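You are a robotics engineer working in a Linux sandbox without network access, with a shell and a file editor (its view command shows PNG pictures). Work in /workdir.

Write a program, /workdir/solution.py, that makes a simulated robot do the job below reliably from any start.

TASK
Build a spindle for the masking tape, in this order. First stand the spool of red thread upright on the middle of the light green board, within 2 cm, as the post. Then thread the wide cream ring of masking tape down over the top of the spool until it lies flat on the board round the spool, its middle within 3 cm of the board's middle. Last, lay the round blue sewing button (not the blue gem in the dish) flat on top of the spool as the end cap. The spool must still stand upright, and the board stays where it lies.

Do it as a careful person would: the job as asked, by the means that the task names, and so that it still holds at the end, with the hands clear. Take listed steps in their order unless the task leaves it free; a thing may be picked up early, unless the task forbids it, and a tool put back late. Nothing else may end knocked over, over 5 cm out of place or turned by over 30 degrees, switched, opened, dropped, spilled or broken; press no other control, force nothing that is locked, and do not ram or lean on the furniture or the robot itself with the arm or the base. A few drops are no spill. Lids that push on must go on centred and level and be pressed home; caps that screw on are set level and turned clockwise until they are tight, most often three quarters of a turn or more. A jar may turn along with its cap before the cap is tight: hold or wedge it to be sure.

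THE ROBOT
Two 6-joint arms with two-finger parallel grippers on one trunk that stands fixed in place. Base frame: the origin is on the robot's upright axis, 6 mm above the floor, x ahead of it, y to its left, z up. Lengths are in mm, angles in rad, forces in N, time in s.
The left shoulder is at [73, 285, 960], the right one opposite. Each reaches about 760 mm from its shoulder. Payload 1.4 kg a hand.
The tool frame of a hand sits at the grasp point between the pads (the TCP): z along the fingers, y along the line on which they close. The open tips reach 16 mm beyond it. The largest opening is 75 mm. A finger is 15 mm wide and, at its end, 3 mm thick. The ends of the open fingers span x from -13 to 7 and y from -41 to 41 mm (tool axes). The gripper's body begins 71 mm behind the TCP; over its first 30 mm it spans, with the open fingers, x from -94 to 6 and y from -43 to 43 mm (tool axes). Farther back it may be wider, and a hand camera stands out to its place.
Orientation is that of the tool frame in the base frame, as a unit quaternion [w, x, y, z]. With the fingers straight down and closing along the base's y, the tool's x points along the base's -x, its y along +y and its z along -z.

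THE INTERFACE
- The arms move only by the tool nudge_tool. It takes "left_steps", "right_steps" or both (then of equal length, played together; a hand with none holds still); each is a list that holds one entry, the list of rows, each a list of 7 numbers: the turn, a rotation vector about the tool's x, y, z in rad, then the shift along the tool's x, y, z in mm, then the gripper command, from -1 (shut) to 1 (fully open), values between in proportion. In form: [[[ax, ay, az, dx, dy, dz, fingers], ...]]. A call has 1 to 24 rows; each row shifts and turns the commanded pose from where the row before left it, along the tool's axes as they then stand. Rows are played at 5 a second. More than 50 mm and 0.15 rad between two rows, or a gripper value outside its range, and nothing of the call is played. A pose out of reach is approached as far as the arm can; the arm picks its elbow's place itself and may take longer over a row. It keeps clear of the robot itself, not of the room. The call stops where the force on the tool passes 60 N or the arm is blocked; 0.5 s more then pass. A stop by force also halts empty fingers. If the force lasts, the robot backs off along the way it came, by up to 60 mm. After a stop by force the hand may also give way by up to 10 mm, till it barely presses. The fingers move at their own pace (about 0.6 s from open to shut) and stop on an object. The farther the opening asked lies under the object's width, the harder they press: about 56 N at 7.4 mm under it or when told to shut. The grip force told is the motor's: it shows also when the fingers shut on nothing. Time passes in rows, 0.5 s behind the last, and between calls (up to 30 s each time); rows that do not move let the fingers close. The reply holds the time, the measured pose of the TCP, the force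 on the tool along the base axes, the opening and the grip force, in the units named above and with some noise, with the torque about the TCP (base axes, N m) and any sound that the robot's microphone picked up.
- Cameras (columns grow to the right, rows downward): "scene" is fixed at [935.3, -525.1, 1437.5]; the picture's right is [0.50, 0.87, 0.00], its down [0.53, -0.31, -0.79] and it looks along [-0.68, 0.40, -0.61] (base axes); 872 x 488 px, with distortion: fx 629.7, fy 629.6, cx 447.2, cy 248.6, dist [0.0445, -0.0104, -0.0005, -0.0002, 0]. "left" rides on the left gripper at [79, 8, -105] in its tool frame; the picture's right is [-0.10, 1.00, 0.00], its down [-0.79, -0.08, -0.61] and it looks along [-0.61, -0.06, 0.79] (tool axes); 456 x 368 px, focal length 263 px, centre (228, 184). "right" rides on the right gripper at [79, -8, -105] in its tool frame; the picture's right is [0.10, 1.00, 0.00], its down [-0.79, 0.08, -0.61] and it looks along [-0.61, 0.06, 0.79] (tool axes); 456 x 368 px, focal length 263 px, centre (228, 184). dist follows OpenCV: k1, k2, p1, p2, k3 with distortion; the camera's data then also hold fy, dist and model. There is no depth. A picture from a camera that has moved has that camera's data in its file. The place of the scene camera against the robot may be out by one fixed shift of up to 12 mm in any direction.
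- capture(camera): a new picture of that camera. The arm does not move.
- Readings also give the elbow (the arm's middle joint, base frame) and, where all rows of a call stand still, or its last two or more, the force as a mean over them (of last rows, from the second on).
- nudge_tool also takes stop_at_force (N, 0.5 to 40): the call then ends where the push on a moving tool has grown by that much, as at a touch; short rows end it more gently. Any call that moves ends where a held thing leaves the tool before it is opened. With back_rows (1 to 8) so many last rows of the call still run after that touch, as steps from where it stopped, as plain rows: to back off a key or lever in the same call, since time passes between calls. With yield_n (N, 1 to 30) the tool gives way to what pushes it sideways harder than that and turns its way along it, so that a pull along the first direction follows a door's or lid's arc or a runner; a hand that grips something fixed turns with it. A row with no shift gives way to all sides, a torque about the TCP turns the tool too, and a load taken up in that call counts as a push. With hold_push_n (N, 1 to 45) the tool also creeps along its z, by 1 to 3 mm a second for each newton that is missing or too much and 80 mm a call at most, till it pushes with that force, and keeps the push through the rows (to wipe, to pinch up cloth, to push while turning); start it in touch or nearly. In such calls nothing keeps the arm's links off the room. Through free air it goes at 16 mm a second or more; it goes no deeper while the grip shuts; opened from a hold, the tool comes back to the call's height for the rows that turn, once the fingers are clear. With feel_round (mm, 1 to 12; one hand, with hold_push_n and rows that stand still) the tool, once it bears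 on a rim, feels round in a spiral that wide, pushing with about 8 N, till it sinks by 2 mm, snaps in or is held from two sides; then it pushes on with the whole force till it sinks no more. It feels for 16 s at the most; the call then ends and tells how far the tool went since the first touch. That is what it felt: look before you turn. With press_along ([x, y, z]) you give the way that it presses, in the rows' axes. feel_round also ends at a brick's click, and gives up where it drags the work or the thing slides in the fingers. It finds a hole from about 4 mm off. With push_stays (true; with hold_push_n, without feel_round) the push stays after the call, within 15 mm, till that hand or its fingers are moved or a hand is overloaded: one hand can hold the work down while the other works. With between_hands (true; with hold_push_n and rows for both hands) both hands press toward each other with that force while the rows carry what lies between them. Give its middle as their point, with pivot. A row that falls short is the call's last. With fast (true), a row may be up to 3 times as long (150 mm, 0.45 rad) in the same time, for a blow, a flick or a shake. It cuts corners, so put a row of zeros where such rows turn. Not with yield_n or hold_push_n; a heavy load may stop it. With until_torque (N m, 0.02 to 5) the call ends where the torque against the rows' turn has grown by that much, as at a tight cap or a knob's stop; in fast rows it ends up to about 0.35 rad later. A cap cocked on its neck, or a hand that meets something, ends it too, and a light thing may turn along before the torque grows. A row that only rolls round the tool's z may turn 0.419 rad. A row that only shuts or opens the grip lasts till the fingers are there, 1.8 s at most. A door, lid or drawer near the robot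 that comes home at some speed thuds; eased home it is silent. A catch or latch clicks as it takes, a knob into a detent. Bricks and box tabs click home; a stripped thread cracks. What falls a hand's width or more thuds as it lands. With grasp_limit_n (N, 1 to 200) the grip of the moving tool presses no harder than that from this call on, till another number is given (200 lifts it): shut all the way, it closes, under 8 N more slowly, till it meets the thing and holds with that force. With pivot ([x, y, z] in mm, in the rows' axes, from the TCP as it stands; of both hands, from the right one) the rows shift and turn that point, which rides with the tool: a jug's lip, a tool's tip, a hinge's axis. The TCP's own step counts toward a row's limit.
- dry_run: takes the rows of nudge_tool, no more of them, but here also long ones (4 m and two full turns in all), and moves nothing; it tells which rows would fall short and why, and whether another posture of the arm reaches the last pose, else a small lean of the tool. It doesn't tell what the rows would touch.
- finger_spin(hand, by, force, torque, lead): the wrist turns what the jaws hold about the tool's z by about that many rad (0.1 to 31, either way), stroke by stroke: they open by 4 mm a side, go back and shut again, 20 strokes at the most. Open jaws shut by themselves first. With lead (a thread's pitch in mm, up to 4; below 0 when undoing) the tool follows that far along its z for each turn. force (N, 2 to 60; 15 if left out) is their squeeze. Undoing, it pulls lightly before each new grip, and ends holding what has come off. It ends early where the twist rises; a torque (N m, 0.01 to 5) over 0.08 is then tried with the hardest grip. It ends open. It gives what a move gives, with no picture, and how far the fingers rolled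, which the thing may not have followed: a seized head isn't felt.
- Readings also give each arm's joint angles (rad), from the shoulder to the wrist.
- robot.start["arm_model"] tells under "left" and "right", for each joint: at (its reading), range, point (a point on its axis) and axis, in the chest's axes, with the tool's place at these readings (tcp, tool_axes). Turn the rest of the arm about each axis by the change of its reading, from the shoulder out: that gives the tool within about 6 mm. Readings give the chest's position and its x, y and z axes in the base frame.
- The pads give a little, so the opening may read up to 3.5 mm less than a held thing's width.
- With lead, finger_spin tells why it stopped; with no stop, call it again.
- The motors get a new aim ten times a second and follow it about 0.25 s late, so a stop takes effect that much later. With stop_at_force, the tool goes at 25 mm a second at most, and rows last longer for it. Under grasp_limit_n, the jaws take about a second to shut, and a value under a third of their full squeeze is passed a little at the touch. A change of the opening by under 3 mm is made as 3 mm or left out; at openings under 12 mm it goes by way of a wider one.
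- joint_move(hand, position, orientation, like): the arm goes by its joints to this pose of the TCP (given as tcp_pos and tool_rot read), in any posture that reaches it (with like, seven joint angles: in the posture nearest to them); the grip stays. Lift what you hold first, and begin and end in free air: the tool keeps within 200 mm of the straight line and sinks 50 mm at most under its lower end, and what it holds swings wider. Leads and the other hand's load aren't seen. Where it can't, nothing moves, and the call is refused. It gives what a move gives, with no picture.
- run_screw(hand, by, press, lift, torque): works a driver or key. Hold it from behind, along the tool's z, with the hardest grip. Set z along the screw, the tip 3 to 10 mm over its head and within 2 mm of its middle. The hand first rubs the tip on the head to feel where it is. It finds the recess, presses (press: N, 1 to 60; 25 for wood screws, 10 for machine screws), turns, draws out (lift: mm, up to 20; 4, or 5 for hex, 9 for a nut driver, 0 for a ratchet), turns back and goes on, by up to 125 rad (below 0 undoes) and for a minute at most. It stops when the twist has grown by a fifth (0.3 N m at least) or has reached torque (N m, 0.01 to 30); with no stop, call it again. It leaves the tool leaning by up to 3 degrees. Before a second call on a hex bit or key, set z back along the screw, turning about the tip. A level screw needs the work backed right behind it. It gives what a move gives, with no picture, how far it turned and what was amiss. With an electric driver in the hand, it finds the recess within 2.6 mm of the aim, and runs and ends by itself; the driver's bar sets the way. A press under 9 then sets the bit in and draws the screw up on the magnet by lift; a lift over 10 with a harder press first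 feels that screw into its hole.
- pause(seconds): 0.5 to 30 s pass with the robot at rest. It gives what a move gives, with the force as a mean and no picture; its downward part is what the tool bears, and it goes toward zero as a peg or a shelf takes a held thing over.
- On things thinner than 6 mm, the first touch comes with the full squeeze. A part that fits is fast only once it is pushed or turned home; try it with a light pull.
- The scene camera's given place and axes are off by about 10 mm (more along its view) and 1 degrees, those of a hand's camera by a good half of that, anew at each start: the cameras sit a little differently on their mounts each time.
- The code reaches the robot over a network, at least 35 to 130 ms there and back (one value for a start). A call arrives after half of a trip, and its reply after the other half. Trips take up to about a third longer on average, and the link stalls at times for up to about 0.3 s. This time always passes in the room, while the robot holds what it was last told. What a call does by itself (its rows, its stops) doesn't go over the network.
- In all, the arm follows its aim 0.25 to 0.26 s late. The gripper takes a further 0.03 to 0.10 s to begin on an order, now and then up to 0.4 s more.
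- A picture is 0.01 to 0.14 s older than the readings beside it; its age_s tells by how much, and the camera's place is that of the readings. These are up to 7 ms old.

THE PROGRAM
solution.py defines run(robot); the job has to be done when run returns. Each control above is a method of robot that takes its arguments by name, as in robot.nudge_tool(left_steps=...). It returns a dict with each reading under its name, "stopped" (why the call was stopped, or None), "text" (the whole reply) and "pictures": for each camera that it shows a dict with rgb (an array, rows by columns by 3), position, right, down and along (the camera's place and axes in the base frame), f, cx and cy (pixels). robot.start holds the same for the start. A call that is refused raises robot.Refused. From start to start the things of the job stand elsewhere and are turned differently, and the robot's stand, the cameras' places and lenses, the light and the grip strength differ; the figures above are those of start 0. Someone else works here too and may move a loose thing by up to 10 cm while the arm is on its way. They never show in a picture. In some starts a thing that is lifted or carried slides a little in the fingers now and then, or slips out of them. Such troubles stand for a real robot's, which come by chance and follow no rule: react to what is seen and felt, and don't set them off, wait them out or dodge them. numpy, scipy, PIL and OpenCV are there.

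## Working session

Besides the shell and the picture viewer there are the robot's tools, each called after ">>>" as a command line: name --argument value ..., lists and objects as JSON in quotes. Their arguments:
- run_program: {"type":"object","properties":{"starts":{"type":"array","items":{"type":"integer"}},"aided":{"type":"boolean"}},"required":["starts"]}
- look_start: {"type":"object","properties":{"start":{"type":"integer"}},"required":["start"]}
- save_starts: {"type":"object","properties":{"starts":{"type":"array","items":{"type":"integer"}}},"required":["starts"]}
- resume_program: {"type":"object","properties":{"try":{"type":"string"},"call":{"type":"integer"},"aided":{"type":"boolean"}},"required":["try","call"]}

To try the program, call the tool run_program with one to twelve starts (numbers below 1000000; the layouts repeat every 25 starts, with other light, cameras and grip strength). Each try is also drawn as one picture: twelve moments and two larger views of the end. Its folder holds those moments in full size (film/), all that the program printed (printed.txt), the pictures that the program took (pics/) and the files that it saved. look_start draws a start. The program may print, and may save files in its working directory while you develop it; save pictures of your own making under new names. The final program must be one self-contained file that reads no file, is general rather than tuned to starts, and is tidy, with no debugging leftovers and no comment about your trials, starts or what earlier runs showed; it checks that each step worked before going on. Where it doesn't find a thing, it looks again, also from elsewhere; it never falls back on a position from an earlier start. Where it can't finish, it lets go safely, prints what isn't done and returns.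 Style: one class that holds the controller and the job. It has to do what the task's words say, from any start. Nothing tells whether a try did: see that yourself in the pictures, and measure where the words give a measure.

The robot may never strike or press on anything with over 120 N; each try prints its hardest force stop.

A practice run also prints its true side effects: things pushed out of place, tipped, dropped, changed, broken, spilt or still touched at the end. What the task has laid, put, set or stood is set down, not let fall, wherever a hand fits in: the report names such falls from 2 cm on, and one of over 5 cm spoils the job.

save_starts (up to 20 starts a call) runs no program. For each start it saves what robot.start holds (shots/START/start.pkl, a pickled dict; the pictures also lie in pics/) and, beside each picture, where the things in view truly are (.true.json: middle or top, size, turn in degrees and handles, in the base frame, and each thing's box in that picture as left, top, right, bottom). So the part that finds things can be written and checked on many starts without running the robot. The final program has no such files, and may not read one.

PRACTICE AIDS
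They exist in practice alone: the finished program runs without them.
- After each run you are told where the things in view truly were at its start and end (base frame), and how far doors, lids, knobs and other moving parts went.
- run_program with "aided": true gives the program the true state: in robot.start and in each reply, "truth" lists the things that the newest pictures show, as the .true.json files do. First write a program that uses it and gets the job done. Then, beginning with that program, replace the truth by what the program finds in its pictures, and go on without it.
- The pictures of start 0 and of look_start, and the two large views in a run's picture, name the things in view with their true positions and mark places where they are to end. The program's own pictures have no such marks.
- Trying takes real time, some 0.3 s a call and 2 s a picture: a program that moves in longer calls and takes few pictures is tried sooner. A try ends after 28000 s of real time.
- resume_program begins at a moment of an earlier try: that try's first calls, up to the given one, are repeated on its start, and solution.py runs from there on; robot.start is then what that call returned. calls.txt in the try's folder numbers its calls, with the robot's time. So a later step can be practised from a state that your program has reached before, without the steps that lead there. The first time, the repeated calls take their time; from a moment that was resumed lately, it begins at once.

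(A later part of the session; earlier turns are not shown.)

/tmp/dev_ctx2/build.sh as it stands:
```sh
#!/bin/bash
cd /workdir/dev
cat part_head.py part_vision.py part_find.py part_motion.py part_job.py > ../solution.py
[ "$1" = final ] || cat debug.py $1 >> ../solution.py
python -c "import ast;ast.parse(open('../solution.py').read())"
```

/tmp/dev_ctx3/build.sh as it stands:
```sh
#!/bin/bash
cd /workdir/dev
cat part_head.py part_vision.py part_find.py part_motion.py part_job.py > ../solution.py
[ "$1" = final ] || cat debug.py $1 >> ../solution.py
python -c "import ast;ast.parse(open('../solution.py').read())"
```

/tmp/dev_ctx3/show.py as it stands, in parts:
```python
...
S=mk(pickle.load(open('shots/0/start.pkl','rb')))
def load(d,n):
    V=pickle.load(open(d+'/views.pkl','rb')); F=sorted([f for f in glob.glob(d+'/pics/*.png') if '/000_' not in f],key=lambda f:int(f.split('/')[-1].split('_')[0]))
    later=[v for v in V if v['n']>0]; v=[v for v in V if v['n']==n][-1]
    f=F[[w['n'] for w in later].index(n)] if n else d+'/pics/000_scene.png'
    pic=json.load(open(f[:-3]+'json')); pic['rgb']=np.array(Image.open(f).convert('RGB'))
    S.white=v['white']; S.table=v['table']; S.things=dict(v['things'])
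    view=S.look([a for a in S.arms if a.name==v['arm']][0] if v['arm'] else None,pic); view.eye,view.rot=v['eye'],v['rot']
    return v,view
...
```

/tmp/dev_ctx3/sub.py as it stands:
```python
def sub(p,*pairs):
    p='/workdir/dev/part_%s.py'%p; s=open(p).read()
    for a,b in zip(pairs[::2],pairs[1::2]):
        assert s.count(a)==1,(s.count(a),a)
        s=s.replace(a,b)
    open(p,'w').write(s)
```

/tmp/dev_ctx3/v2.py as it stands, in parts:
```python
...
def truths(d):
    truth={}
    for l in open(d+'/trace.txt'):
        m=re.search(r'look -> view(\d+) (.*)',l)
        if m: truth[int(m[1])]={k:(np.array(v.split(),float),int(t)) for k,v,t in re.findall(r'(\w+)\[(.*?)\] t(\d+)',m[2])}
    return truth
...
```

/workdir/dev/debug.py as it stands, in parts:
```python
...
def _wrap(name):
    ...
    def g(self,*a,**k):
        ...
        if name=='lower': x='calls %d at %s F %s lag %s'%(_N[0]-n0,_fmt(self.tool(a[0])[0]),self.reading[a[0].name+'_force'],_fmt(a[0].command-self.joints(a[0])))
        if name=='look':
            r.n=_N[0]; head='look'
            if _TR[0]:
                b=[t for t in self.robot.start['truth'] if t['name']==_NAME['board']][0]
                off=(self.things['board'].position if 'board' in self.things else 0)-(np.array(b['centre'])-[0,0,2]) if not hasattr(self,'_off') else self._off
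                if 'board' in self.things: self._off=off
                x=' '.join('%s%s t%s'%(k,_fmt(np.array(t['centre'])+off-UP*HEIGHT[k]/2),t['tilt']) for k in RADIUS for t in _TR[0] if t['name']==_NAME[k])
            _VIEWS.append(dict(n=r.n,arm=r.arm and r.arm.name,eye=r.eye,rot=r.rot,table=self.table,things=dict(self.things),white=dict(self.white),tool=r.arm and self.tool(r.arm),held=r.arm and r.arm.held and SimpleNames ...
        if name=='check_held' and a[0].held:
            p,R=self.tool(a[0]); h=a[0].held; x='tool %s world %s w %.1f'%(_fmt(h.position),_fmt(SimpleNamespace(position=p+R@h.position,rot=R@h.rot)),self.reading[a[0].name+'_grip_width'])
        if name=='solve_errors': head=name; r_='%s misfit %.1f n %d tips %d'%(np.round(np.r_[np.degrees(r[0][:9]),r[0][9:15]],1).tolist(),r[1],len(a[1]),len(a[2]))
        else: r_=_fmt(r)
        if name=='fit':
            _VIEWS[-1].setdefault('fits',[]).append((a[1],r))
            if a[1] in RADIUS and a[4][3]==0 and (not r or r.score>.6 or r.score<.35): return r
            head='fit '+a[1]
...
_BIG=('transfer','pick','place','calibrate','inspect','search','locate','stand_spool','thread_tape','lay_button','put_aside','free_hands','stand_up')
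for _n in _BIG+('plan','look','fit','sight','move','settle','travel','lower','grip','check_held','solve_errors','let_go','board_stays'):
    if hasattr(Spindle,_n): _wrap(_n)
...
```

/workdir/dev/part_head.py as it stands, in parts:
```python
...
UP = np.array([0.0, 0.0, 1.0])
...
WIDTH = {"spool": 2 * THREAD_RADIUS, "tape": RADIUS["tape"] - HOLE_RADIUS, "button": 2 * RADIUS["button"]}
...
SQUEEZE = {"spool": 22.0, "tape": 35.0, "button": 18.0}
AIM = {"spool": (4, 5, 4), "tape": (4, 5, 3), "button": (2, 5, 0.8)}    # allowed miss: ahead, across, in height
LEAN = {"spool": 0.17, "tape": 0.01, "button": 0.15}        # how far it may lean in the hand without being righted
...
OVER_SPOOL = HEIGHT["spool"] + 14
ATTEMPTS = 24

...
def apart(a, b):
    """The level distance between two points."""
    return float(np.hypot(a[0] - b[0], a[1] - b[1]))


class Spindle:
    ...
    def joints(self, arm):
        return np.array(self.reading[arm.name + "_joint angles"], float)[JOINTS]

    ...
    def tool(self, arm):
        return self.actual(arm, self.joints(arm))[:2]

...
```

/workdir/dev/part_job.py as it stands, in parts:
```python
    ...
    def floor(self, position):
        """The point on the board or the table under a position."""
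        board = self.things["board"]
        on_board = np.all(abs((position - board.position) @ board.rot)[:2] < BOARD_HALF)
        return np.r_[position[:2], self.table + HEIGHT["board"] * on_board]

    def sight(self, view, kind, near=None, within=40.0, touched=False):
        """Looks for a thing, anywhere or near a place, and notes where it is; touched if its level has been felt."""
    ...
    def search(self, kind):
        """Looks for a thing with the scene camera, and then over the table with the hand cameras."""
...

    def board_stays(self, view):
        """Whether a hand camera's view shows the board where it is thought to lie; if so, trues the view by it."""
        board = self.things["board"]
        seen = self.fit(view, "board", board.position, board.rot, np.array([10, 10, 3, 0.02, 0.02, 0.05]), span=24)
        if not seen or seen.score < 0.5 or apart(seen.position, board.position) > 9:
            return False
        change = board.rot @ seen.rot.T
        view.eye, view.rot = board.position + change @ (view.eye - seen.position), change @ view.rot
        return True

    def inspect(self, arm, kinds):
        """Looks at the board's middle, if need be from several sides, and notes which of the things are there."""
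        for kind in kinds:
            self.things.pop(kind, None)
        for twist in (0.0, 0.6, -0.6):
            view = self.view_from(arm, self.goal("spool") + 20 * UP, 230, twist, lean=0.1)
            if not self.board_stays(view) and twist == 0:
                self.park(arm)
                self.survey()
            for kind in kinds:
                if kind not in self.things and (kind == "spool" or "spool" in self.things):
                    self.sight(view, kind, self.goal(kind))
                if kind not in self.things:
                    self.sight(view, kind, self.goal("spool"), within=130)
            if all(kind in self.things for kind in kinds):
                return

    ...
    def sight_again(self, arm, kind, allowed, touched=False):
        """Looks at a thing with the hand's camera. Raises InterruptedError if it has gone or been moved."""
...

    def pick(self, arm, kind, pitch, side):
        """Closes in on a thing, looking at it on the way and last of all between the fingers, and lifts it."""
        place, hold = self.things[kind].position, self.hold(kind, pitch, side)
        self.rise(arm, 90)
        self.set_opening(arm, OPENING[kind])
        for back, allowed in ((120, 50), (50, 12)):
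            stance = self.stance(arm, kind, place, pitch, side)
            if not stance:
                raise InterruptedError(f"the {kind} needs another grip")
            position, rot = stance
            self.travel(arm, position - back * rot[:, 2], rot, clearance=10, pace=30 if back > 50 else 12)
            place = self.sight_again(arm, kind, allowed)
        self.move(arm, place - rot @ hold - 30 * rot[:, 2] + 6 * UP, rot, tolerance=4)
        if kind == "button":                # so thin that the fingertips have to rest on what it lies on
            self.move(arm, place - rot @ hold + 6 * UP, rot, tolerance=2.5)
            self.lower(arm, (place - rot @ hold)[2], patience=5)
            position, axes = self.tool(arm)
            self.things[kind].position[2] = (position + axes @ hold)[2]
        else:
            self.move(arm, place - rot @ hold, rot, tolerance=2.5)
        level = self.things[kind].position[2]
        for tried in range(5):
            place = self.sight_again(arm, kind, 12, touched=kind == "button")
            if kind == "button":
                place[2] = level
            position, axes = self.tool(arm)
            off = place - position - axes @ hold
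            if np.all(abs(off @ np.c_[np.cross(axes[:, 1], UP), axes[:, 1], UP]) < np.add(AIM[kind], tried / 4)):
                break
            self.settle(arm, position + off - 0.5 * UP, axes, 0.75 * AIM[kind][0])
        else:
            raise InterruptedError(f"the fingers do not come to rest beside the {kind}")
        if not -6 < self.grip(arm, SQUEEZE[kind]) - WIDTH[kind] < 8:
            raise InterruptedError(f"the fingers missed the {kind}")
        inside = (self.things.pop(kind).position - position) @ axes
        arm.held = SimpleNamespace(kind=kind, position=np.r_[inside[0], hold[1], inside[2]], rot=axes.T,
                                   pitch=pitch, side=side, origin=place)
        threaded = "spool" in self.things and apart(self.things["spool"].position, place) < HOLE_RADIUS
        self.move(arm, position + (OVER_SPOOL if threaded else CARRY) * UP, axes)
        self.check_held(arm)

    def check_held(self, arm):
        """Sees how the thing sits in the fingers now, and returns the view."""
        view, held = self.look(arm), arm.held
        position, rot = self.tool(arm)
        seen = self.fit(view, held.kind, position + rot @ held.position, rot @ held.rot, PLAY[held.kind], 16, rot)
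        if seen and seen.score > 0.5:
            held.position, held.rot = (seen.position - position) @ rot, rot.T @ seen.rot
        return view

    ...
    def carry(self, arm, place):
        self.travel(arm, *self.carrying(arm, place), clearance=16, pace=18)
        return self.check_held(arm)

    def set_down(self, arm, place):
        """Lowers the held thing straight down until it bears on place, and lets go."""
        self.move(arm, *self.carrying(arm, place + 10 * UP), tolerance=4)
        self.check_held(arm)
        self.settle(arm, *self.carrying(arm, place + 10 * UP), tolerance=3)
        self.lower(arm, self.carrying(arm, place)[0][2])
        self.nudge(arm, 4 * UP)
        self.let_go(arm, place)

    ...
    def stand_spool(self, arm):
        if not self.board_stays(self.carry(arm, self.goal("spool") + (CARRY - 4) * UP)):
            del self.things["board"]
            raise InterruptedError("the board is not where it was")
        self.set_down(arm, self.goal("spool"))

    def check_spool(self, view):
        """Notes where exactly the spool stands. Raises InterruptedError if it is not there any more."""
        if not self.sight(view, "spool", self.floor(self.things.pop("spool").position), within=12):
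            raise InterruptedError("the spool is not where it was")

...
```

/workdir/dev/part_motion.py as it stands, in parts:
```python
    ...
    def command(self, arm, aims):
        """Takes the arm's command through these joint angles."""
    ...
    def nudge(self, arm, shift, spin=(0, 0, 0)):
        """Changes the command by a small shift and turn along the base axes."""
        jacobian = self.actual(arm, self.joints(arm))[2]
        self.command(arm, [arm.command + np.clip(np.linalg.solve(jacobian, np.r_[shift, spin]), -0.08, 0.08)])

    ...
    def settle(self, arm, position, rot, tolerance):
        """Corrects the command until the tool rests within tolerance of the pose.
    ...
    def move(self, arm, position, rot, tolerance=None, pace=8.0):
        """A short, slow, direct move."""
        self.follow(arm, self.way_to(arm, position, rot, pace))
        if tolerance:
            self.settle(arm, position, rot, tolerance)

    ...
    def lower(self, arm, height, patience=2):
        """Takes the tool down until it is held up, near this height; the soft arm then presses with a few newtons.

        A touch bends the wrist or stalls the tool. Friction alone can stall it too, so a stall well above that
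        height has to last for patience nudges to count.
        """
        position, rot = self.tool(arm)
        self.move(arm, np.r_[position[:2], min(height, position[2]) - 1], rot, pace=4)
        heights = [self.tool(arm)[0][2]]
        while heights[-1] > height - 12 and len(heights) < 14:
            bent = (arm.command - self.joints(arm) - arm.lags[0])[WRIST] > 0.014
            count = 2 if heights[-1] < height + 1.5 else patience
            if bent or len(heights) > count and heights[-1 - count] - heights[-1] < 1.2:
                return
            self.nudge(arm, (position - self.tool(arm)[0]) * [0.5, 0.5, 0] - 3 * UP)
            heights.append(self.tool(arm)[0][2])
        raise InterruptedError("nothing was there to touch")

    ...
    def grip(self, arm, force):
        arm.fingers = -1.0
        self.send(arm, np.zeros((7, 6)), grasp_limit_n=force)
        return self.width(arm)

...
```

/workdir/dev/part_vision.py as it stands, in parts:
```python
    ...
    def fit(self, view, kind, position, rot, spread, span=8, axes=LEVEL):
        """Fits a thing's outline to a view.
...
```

View /tmp/m.png

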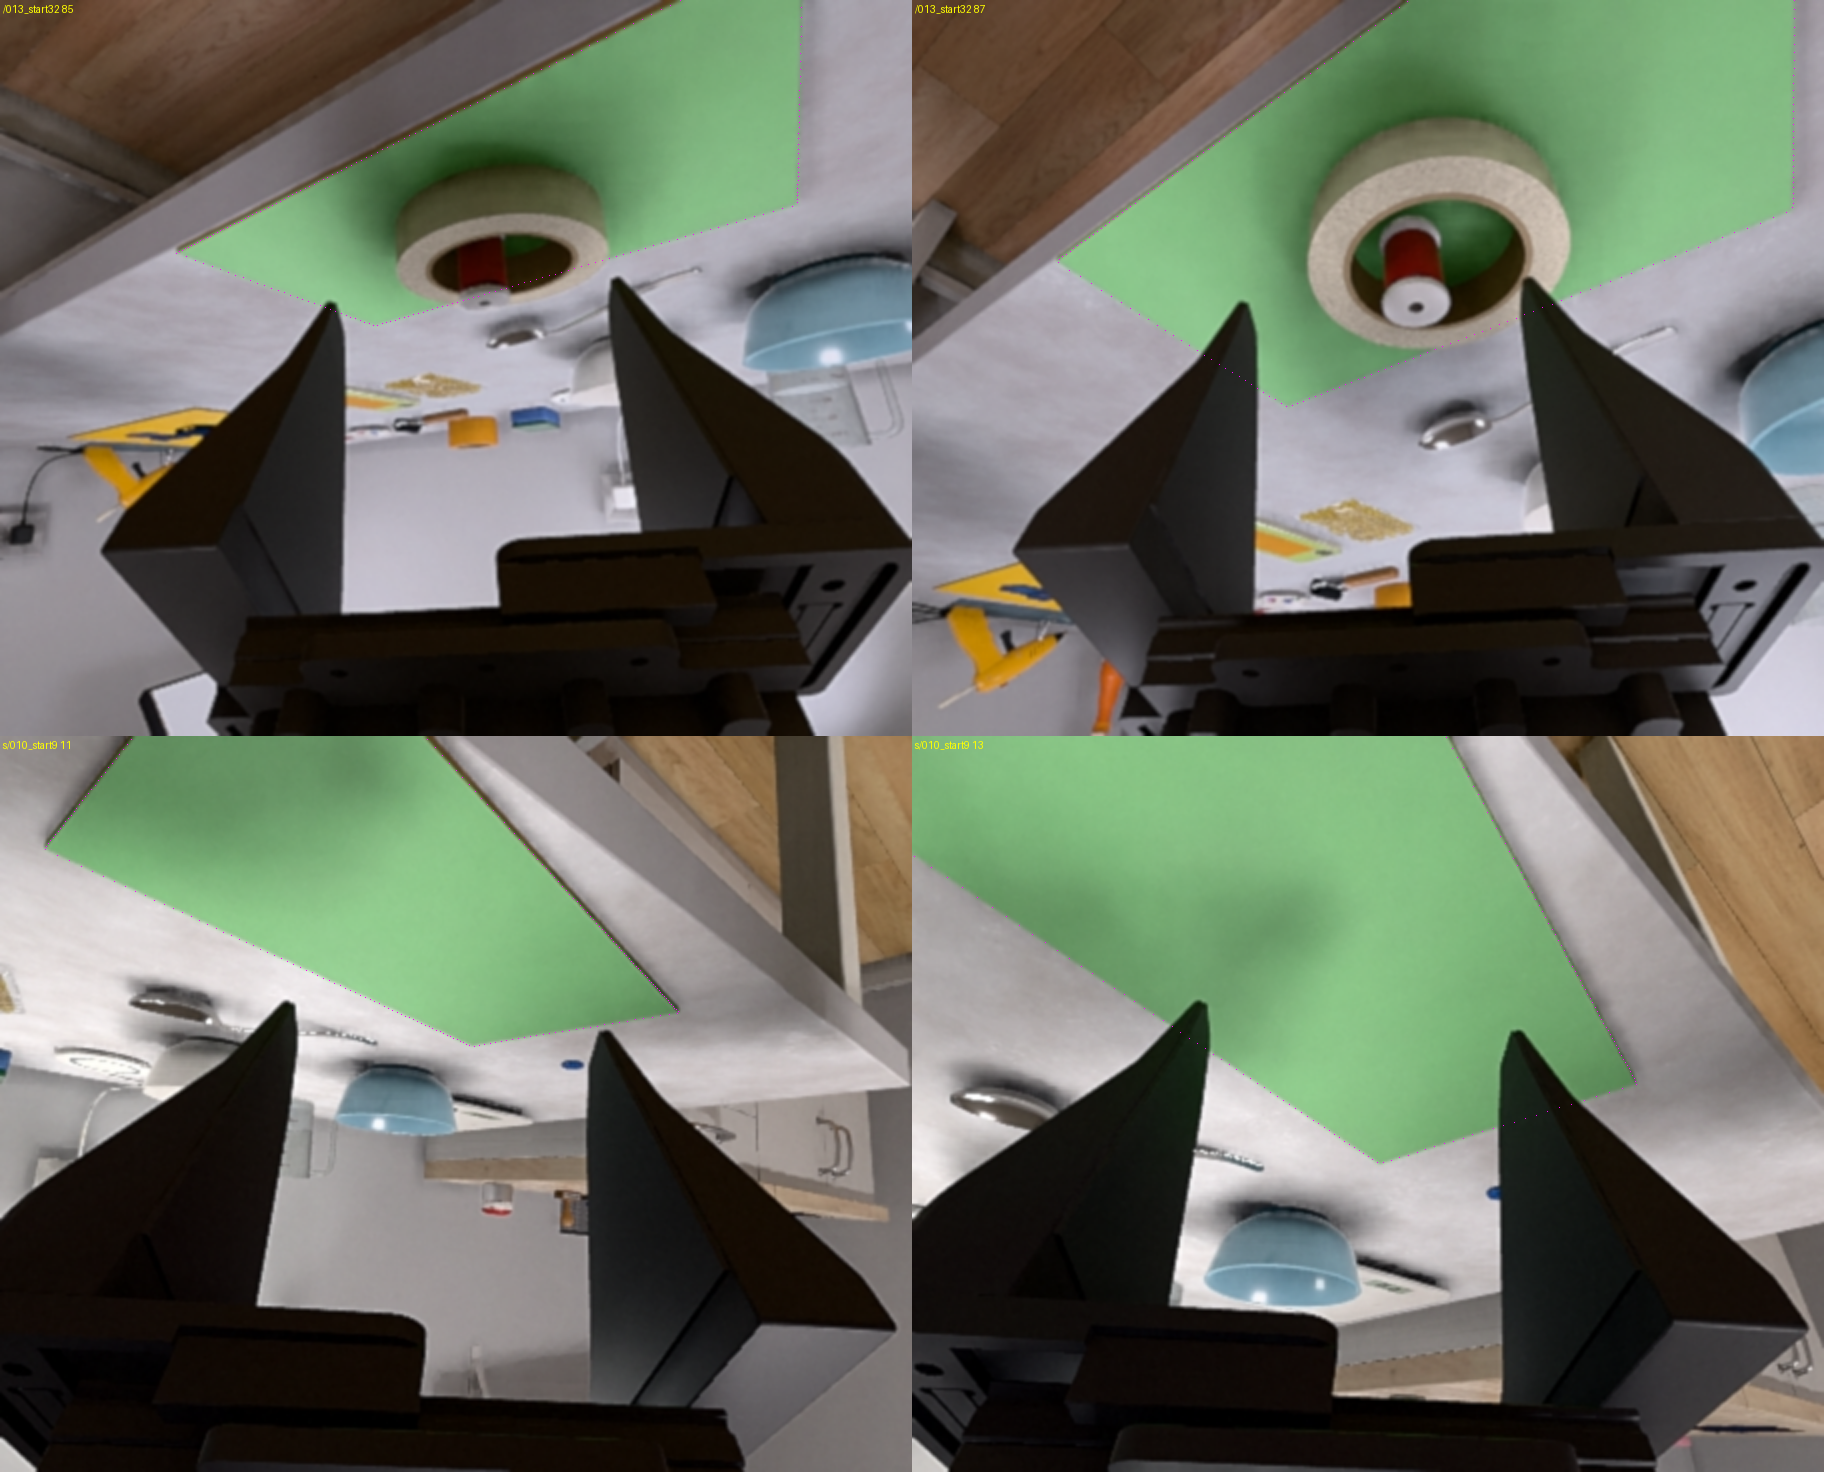

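```bash
cd /workdir && cat dev/t1.py; cat > dev/x4.py <<'EOF'
# board-anchored correction in the placing views
__n=__name__; __name__="x"; exec(open("/workdir/dev/v2.py").read()); __name__=__n
np.set_printoptions(suppress=True,precision=1,linewidth=200)
R={}
for d in sorted(sum([glob.glob('runs/%s*'%a) for a in sys.argv[1:]],[])):
    T=truths(d); mode=None; out=[]
    for l in open(d+'/trace.txt'):
        m=re.search(r't\d+ (stand_spool|thread_tape|lay_button|inspect|free_hands|pick)\(',l)
        if m: mode=m[1]
        m=re.search(r'check_held.*view(\d+) .*world <\[(.*?)\]',l)
        if m and mode in('stand_spool','thread_tape','lay_button'):
            n=int(m[1]); k=mode.split('_')[1]; v,view=load(d,n); b=v['things']['board']
            # undo the anchoring stored with the view
            est=np.array(m[2].split(),float); e0=est-T[n][k][0]
            f=S.fit(view,'board',b.position,b.rot,np.array([8,8,8,.02,.02,.02]),span=32)
            if f is None: out.append('%s#%d none'%(k,n)); continue
            C=b.rot@f.rot.T; e1=e0+b.position-f.position
            out.append('%s#%d s%.2f/%.2f %s -> %s sd %s'%(k,n,f.score,f.share,e0,e1,np.sqrt(np.diag(f.covariance))[:3])); R.setdefault(k,[]).append(np.r_[e0,e1])
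    print(d[5:]); print('   '+'\n   '.join(out))
for k in R: print(k,'mean',np.mean(R[k],0),'sd',np.std(R[k],0),'max',abs(np.array(R[k])).max(0))
EOF
python dev/x4.py 013 010 > /tmp/x4.txt; head -70 /tmp/x4.txt; tail -3 /tmp/x4.txt
```

```text
import sys,pickle,json,types; sys.path.insert(0,'dev')
exec(open('dev/part_head.py').read()+open('dev/part_vision.py').read()+open('dev/part_find.py').read()+open('dev/part_motion.py').read()+open('dev/part_job.py').read())
np.set_printoptions(suppress=True,precision=2,linewidth=220)
def mk(st): return Spindle(types.SimpleNamespace(start=st))
def draw(S,view,kind,f,im=None,sc=2,col=(255,0,255)):
    if im is None: im=cv2.resize(view.rgb.clip(0,255).astype(np.uint8),None,fx=sc,fy=sc,interpolation=cv2.INTER_CUBIC)
    pts,n=S.outline(view,kind,f.position,f.rot); px=(S.project(view,f.position+pts@f.rot.T)+.5)*sc
    for u,v in px.astype(int):
        if 0<=u<im.shape[1] and 0<=v<im.shape[0]: im[v,u]=col
    return im
010_start10
   spool#27 s0.95/0.30 [ 4.4 -1.4  2.3] -> [ 0.7 -1.2  0.6] sd [0.1 1.6 0.7]
   spool#29 s1.00/0.23 [ 3.8 -0.2  2.2] -> [ 0.9 -0.4  0.1] sd [0.2 2.4 0.9]
   tape#55 s0.69/0.13 [ 3.4 -0.8  2.1] -> [ 2.   0.5 -0.2] sd [0.6 0.5 0.7]
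   tape#61 s1.00/0.26 [4.9 0.  2.7] -> [-0.1 -1.5  0.7] sd [0.8 7.  4.1]
   button#105 s1.00/0.47 [-0.8  0.3 -0.4] -> [-0.9  0.2 -0.1] sd [0.2 0.3 0.5]
   button#112 s1.00/0.44 [-0.2  1.   0.7] -> [-0.5  0.7  0.9] sd [0.2 1.  0.8]
   button#114 s1.00/0.42 [1.2 0.7 0.7] -> [0.3 0.7 0.5] sd [0.2 1.  0.8]
010_start11
   spool#26 s0.97/0.25 [-2.1  5.2 -0.1] -> [ 0.4  1.5 -0.7] sd [0.2 1.6 0.7]
   spool#28 s0.89/0.17 [-0.9  4.5 -0.5] -> [0.3 4.4 0. ] sd [0.2 1.7 0.7]
   tape#92 s0.62/0.17 [-1.6  3.7 -1.1] -> [-2.   1.4  2. ] sd [1.2 0.6 0.9]
   tape#100 s0.88/0.27 [-2.2  1.2  1.1] -> [-0.6  0.8  0.5] sd [0.6 7.1 4.5]
   button#139 s0.99/0.41 [-1.8  2.  -0.7] -> [0.1 0.4 0.6] sd [0.2 0.9 0.9]
   button#143 s0.99/0.41 [-0.7  1.6  1. ] -> [0.1 0.5 0.5] sd [0.2 0.9 0.8]
   button#147 s0.99/0.40 [-1.2  2.   0.3] -> [-0.   0.5  0.7] sd [0.2 0.9 0.8]
010_start12
   
010_start13
   spool#32 s0.93/0.29 [-1.6  2.4 -0.3] -> [0.2 1.2 0.4] sd [0.3 1.4 0.8]
   spool#34 s0.92/0.25 [-0.6  1.8 -1.6] -> [ 0.8  0.7 -0.9] sd [0.3 1.5 0.7]
   tape#56 s0.53/0.19 [-0.5  3.  -0.8] -> [-4.1 -0.   2.6] sd [1.  0.3 1. ]
   tape#61 s0.86/0.28 [-2.6  1.6 -0.1] -> [-1.3 -0.7  0.2] sd [0.3 2.6 1.1]
   button#108 s1.00/0.40 [ 1.2 -0.2  0.1] -> [ 0.8 -0.6 -0.3] sd [0.2 0.9 0.8]
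   button#113 s0.97/0.39 [0.8 0.  0.4] -> [ 0.3 -0.5  0.1] sd [0.2 0.9 0.7]
   button#115 s0.94/0.38 [1.5 1.4 0.2] -> [ 0.4  0.3 -0.1] sd [0.2 0.9 0.7]
010_start2
   spool#26 s0.97/0.30 [-4.5  0.6  2. ] -> [-1.2 -0.6  2.5] sd [0.3 1.8 0.7]
   spool#30 s0.98/0.27 [-4.5  1.9  0.9] -> [-0.9 -0.1  2.5] sd [0.5 3.5 0.9]
   tape#59 s0.73/0.17 [-5.1  1.1 -0.2] -> [-2.5 -0.8  1.4] sd [0.5 0.8 0.7]
   tape#63 s0.93/0.27 [-3.2  1.6  1.3] -> [-0.6  1.1  1.3] sd [1.4 6.8 4.6]
   button#131 s0.81/0.14 [-0.6 -1.2  1. ] -> [1.2 0.  0.6] sd [3.5 6.2 4.2]
   button#134 s0.86/0.15 [-0.8 -1.2  2.1] -> [-0.3  1.5  2. ] sd [1.2 2.2 0.6]
   button#138 s0.81/0.12 [-0.6 -1.4  1.5] -> [1.  0.  0.6] sd [3.7 6.3 3.9]
010_start3
   spool#26 s1.00/0.30 [-3.9  2.2  5.3] -> [-3.  -1.3  2.4] sd [2.  4.3 0.9]
   spool#29 s1.00/0.33 [-3.2  0.3  4.9] -> [-3.8 -3.1  2.5] sd [1.7 3.5 1. ]
   spool#67 s0.91/0.24 [-1.5 -1.6  4.6] -> [-2.2  1.5  0.9] sd [0.7 1.2 0.4]
   spool#70 s0.91/0.21 [-0.9  0.9  3.8] -> [-2.4  1.7  1.2] sd [0.8 1.4 0.5]
   tape#96 none
   tape#108 s0.91/0.29 [-2.   2.7  2.7] -> [-0.6 -0.7  3.4] sd [2.3 4.5 7.8]
010_start4
   
010_start5
   spool#27 s0.88/0.09 [-2.2  2.  -1.6] -> [ 0.6  1.1 -0.3] sd [4.  6.5 3.4]
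   spool#29 s0.86/0.07 [-1.8  3.3 -2.6] -> [ 0.9  2.5 -1.3] sd [4.1 6.6 3.2]
   tape#51 s0.74/0.23 [-2.9  1.2 -0.9] -> [-0.8 -0.6  1.1] sd [0.6 0.7 1.1]
   tape#56 s0.95/0.22 [-3.6  1.7 -0.6] -> [-0.8 -0.5  1.3] sd [0.4 1.4 1.4]
   button#126 s0.99/0.40 [-4.   4.4  5.9] -> [-2.6  2.8  3. ] sd [0.3 1.2 0.8]
   button#130 s0.98/0.41 [-3.3  3.5  4.2] -> [-2.6  2.8  3. ] sd [0.3 1.2 0.8]
   button#132 s0.96/0.39 [-2.2  3.8  3.2] -> [-1.8  2.5  2.6] sd [0.3 1.2 0.7]
010_start6
   spool#27 s0.96/0.18 [-1.5  5.5  1.1] -> [2.9 3.4 1.5] sd [1.  4.8 1.3]
   spool#31 s0.86/0.29 [-0.1  6.5  1.2] -> [5.5 9.1 0.8] sd [0.4 2.  0.8]
   tape#106 s0.55/0.07 [-1.9  1.4 -0.2] -> [-2.   2.6  2.1] sd [0.6 1.7 0.8]
   tape#115 s0.68/0.15 [-0.9  1.6 -1.5] -> [-0.   1.1  0.6] sd [7.4 2.2 2.9]
   button#140 s0.81/0.24 [ 0.7 -1.4 -3. ] -> [ 0.3 -0.5 -0.1] sd [0.5 0.8 0.5]
   button#142 s0.81/0.22 [-0.1 -0.4 -3.4] -> [-0.5 -0.1  0.1] sd [0.6 1.  0.5]
   button#145 s0.76/0.20 [ 0.6 -1.  -2.3] -> [ 0.1 -0.3  0. ] sd [0.6 1.1 0.4]
010_start7
   spool#26 s0.91/0.20 [-1.4  0.6  1.3] -> [-0.9 -1.5  1.5] sd [0.3 1.3 0.7]
   spool#28 s0.93/0.15 [-2.3 -1.1  1.6] -> [-2.2 -2.6  3.7] sd [0.4 1.7 0.6]
   spool#53 s0.92/0.23 [-1.6 -0.7  3.1] -> [-2.5 -1.9  2.9] sd [0.4 1.8 0.7]
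   spool#56 s0.96/0.18 [-1.8 -2.9  1.5] -> [-2.3 -3.5  3.3] sd [0.5 2.5 0.7]
   tape#83 s0.61/0.16 [-3.8  0.4  0.5] -> [-2.3 -1.1  1.5] sd [0.7 0.5 0.8]
   tape#90 s0.60/0.15 [-1.6  0.6  0.8] -> [ 0.8 -0.7  2.4] sd [2.1 7.1 3.9]
   button#146 s0.77/0.08 [-8.  -3.  -3.9] -> [-0.5 -0.5  0.7] sd [4.4 6.2 3.4]
   button#149 s0.74/0.08 [-9.5 -5.  -2.3] -> [-0.7 -0.9  1.2] sd [4.5 6.3 3.2]
   button#152 s0.73/0.08 [-9.7 -4.6 -2.6] -> [-1.3 -0.5  0.6] sd [4.6 6.3 3.1]
010_start8
spool mean [-2.1  1.5 -0.2 -0.4  0.1  1.4] sd [2.5 2.5 3.3 1.8 2.4 1.3] max [6.8 9.7 7.6 5.5 9.1 5. ]
tape mean [-2.7  1.3 -0.7 -0.8  0.3  1.2] sd [2.2 1.2 2.3 1.4 2.  1.2] max [7.5 4.3 8.3 4.1 8.6 4.9]
button mean [-1.7 -0.1  0.1 -0.5  0.4  1. ] sd [2.4 1.9 2.7 1.3 1.  0.8] max [9.7 5.  9.1 4.2 2.8 3. ]
```

```bash
cd /workdir && python dev/show.py 2 runs/013_start32 120 122 && python - <<'EOF'
import pickle
exec(open('/workdir/dev/t1.py').read())
V=pickle.load(open('runs/013_start32/views.pkl','rb'))
for v in V:
    if v['n']==122:
        for k,f in v['fits']: print(k,f and (f.position,f.score,f.share))
EOF
```

```text
button (array([565.23, -40.37, 875.46]), np.float64(1.0), np.float64(0.8769230769230769))
spool None
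```

View /tmp/m.png

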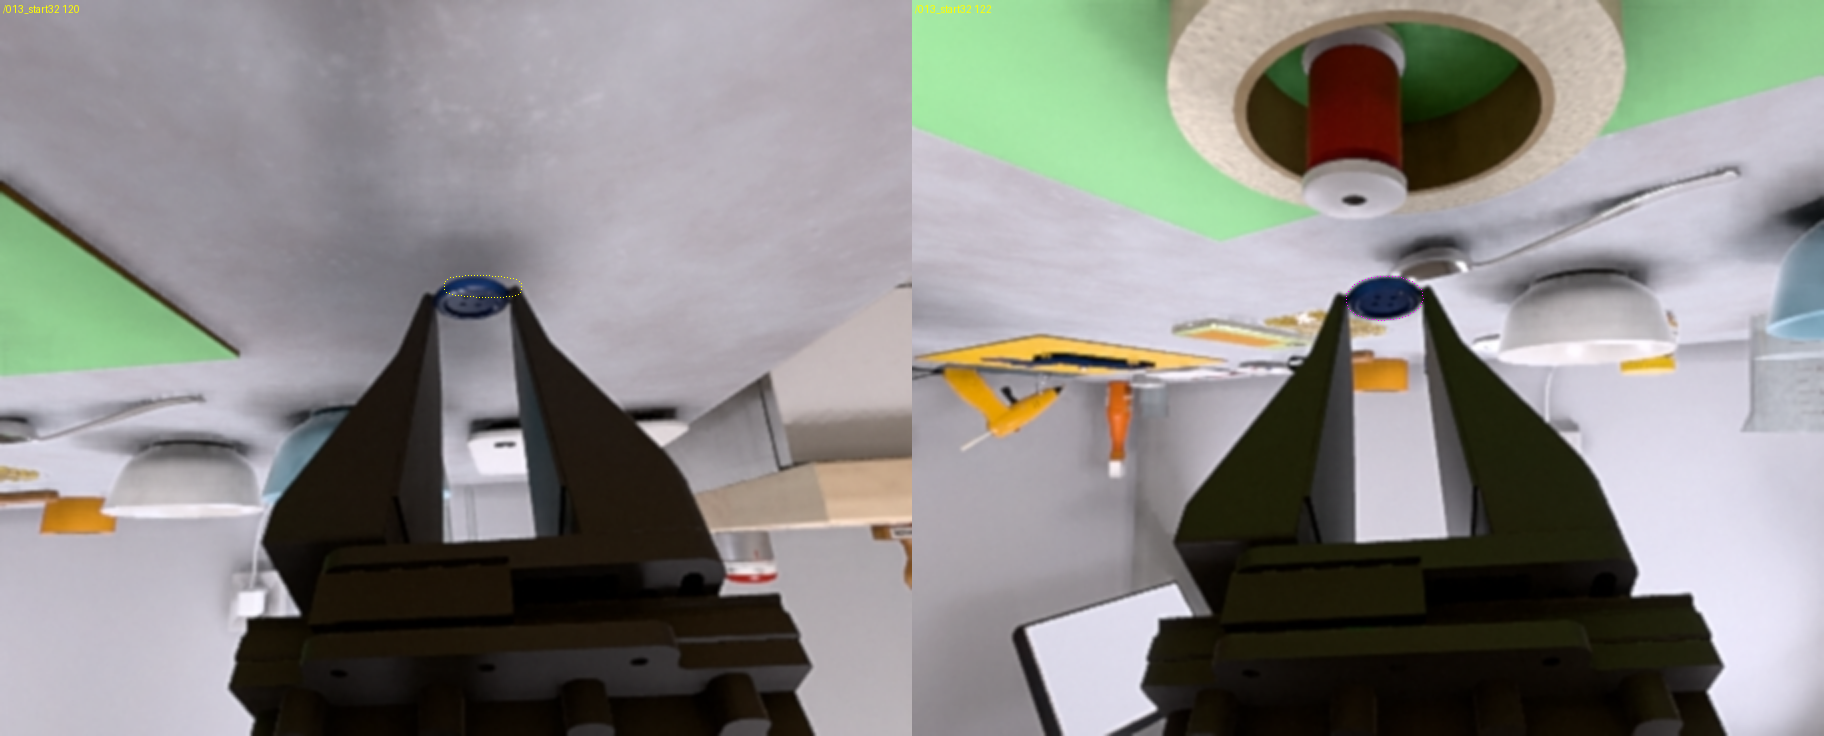

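```bash
cd /workdir/dev && python - <<'EOF'
exec(open('sub.py').read())
sub('motion',
'''        """Takes the tool down until it is held up, near this height; the soft arm then presses with a few newtons.
''','''        """Takes the tool down until it is held up, near this height, and takes the strain out of the arm there.
''',
'''heights[-1 - count] - heights[-1] < 1.2:
                return
''','''heights[-1 - count] - heights[-1] < 1.2:
                return self.command(arm, [self.joints(arm) + arm.lags.mean(0)])
''')
sub('head','''AIM = {"spool": (4, 5, 4), "tape": (4, 5, 3), "button": (2, 5, 0.8)}''','''AIM = {"spool": (4, 5, 4), "tape": (4, 5, 3), "button": (1.8, 5, 2)}''',
'ATTEMPTS = 24','ATTEMPTS = 30')
sub('job',
'''    def board_stays(self, view):
        """Whether a hand camera's view shows the board where it is thought to lie; if so, trues the view by it."""
        board = self.things["board"]
        seen = self.fit(view, "board", board.position, board.rot, np.array([10, 10, 3, 0.02, 0.02, 0.05]), span=24)
        if not seen or seen.score < 0.5 or apart(seen.position, board.position) > 9:
            return False
        change = board.rot @ seen.rot.T
        view.eye, view.rot = board.position + change @ (view.eye - seen.position), change @ view.rot
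        return True
''','''    def true_up(self, view):
        """Corrects a hand camera's view, and its arm's model, by the board. False if the board does not lie there."""
        board = self.things["board"]
        seen = self.fit(view, "board", board.position, board.rot, np.repeat([6, 0.02], 3), span=32)
        if not seen or seen.score < 0.6 or np.linalg.norm(seen.position - board.position) > 16:
            return False
        view.eye += board.position - seen.position
        view.arm.errors[9:12] += board.position - seen.position
        return True
''',
'''if not self.board_stays(view) and twist == 0:''','''if not self.true_up(view) and twist == 0:''',
'''        if not self.board_stays(self.carry(''','''        if not self.true_up(self.carry(''',
'''        self.move(arm, place - rot @ hold - 30 * rot[:, 2] + 6 * UP, rot, tolerance=4)
        if kind == "button":                # so thin that the fingertips have to rest on what it lies on
            self.move(arm, place - rot @ hold + 6 * UP, rot, tolerance=2.5)
            self.lower(arm, (place - rot @ hold)[2], patience=5)
            position, axes = self.tool(arm)
            self.things[kind].position[2] = (position + axes @ hold)[2]
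        else:
            self.move(arm, place - rot @ hold, rot, tolerance=2.5)
        level = self.things[kind].position[2]
        for tried in range(5):
            place = self.sight_again(arm, kind, 12, touched=kind == "button")
            if kind == "button":
                place[2] = level
            position, axes = self.tool(arm)
            off = place - position - axes @ hold
            if np.all(abs(off @ np.c_[np.cross(axes[:, 1], UP), axes[:, 1], UP]) < np.add(AIM[kind], tried / 4)):
                break
            self.settle(arm, position + off - 0.5 * UP, axes, 0.75 * AIM[kind][0])
        else:
            raise InterruptedError(f"the fingers do not come to rest beside the {kind}")
        if not -6 < self.grip(arm, SQUEEZE[kind]) - WIDTH[kind] < 8:
            raise InterruptedError(f"the fingers missed the {kind}")
        inside =''','''        self.move(arm, place - rot @ hold - 30 * rot[:, 2] + 6 * UP, rot, tolerance=4)
        place = self.straddle(arm, kind, rot, hold)
        if not -3 < self.grip(arm, SQUEEZE[kind]) - WIDTH[kind] < 8:
            raise InterruptedError(f"the fingers missed the {kind}")
        position, axes = self.tool(arm)
        inside =''',
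'''    def pick(self, arm, kind, pitch, side):
        """Closes in on a thing, looking at it on the way and last of all between the fingers, and lifts it."""
''','''    def straddle(self, arm, kind, rot, hold):
        """Brings the open fingers round a thing until the hand's camera shows it between them; returns its place.

        The button is so thin that the fingertips have to rest on what it lies on. They are lifted for each
        correction, since dragging them would strain the arm, which would then spring off as they close.
        """
        thin, aim = kind == "button", self.things[kind].position - rot @ hold
        for tried in range(5):
            self.move(arm, aim + thin * 5 * UP, rot, tolerance=2.0)
            aim[:2] = self.tool(arm)[0][:2]
            if thin:
                self.lower(arm, aim[2], patience=5)
            position, axes = self.tool(arm)
            aim[2] = position[2]
            if thin:
                self.things[kind].position[2] = (position + axes @ hold)[2]
            place = self.sight_again(arm, kind, 12, touched=thin)
            off = place - position - axes @ hold
            if np.all(abs(off @ np.c_[np.cross(axes[:, 1], UP), axes[:, 1], UP]) < np.add(AIM[kind], tried / 4)):
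                return place
            aim += off
        raise InterruptedError(f"the fingers do not come to rest beside the {kind}")

    def pick(self, arm, kind, pitch, side):
        """Closes in on a thing, looking at it on the way, and lifts it."""
''',
'''        if seen and seen.score > 0.5:
            held.position''','''        if seen and seen.score > 0.6:
            held.position''',
'''        self.nudge(arm, 4 * UP)
        self.let_go''','''        self.let_go''',
'''        if not self.sight(view, "spool", self.floor(self.things.pop("spool").position), within=12):
            raise''','''        self.true_up(view)
        if not self.sight(view, "spool", self.floor(self.things.pop("spool").position), within=20):
            raise''',
'''        if kind not in self.things:
            self.search(kind)
        place''','''        if kind not in self.things:
            return self.search(kind)
        place''')
s=open('debug.py').read()
s=s.replace("'board_stays'","'true_up'").replace("eye=r.eye,rot=r.rot,table","eye=r.eye.copy(),joints=r.arm and r.joints,errors=r.arm and r.arm.errors.copy(),rot=r.rot,table")
open('debug.py','w').write(s)
EOF
./build.sh; cd ..; grep -B3 -A3 "XX" runs/013_start27/trace.txt | cut -c1-200; grep -A3 "^98 " runs/013_start27/moves.txt;  grep -h "grip(" runs/013*/trace.txt runs/010*/trace.txt | sed 's/.*grip(\w*, //' | sort | tr '\n' ' '
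```

```text
    #97 sight(view97, button, [420.8 254.9 784.8], 140, True) -> <[419.2 254.8 784.7] tilt 0.0 s0.89/0.89> 
    #98 grip(left, 18.00) -> 20.60 
      !! 99 stopped in row 5 (left hand): the held thing left the tool; the commanded pose is now the measured one ["left joints allow a turn about the tool's z of: [2.094, -2.094]", 'stopped in row 5
      XX #99 move InterruptedError('the button slipped out of the fingers')
#99 t131 free_hands()
  #101 move(left, [412.0 256.3 895.4], R(p16.4), pace=15) -> None calls 1 err [1.562 -0.083 2.025]
#101 t134 transfer(button)
98 t128.8 left 7 g-1.00 [445.5, 248.5, 792.6] w 20.6 ff 15.6 F [-0.1, 0.2, 5.7]
99 t130.9 left 5 g-1.00 [445.0, 248.4, 824.8] w 0.0 ff 0.0 F [0.3, -0.6, 0.1]
100 t132.1 left 2 g-0.20 [445.0, 248.3, 824.8] w 30.0 ff 0.0 F [0.1, -0.1, 0.1]
101 t133.8 left 6 g-0.20 [437.1, 249.5, 887.9] w 30.0 ff 0.0 F [-0.7, -1.0, -2.2]
18.00) -> 0.00  18.00) -> 0.00  18.00) -> 0.00  18.00) -> 0.00  18.00) -> 0.00  18.00) -> 0.00  18.00) -> 16.00  18.00) -> 20.50  18.00) -> 20.50  18.00) -> 20.50  18.00) -> 20.50  18.00) -> 20.50  18.00) -> 20.60  18.00) -> 20.60  18.00) -> 20.60  18.00) -> 20.60  18.00) -> 20.60  18.00) -> 20.70  18.00) -> 20.70  18.00) -> 20.80  18.00) -> 20.80  18.00) -> 20.80  18.00) -> 20.80  18.00) -> 20.80  18.00) -> 20.90  18.00) -> 20.90  18.00) -> 20.90  18.00) -> 21.10  22.00) -> 25.50  22.00) -> 25.60  22.00) -> 25.70  22.00) -> 25.70  22.00) -> 25.80  22.00) -> 25.90  22.00) -> 25.90  22.00) -> 26.00  22.00) -> 26.20  22.00) -> 26.20  22.00) -> 26.30  22.00) -> 26.40  22.00) -> 26.50  22.00) -> 26.50  22.00) -> 26.60  22.00) -> 26.60  22.00) -> 26.60  22.00) -> 26.60  22.00) -> 26.70  22.00) -> 26.80  22.00) -> 26.90  22.00) -> 26.90  22.00) -> 27.00  22.00) -> 27.20  35.00) -> 16.40  35.00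) -> 16.60  35.00) -> 17.20  35.00) -> 17.20  35.00) -> 17.40  35.00) -> 17.60  35.00) -> 17.60  35.00) -> 17.60  35.00) -> 17.80  35.00) -> 17.80  35.00) -> 18.10  35.00) -> 18.20  35.00) -> 18.20  35.00) -> 18.30  35.00) -> 18.40  35.00) -> 18.40  35.00) -> 18.50  35.00) -> 18.50  35.00) -> 18.70  35.00) -> 18.70  35.00) -> 18.90  35.00) -> 18.90  35.00) -> 18.90  35.00) -> 19.00  35.00) -> 19.20  
```

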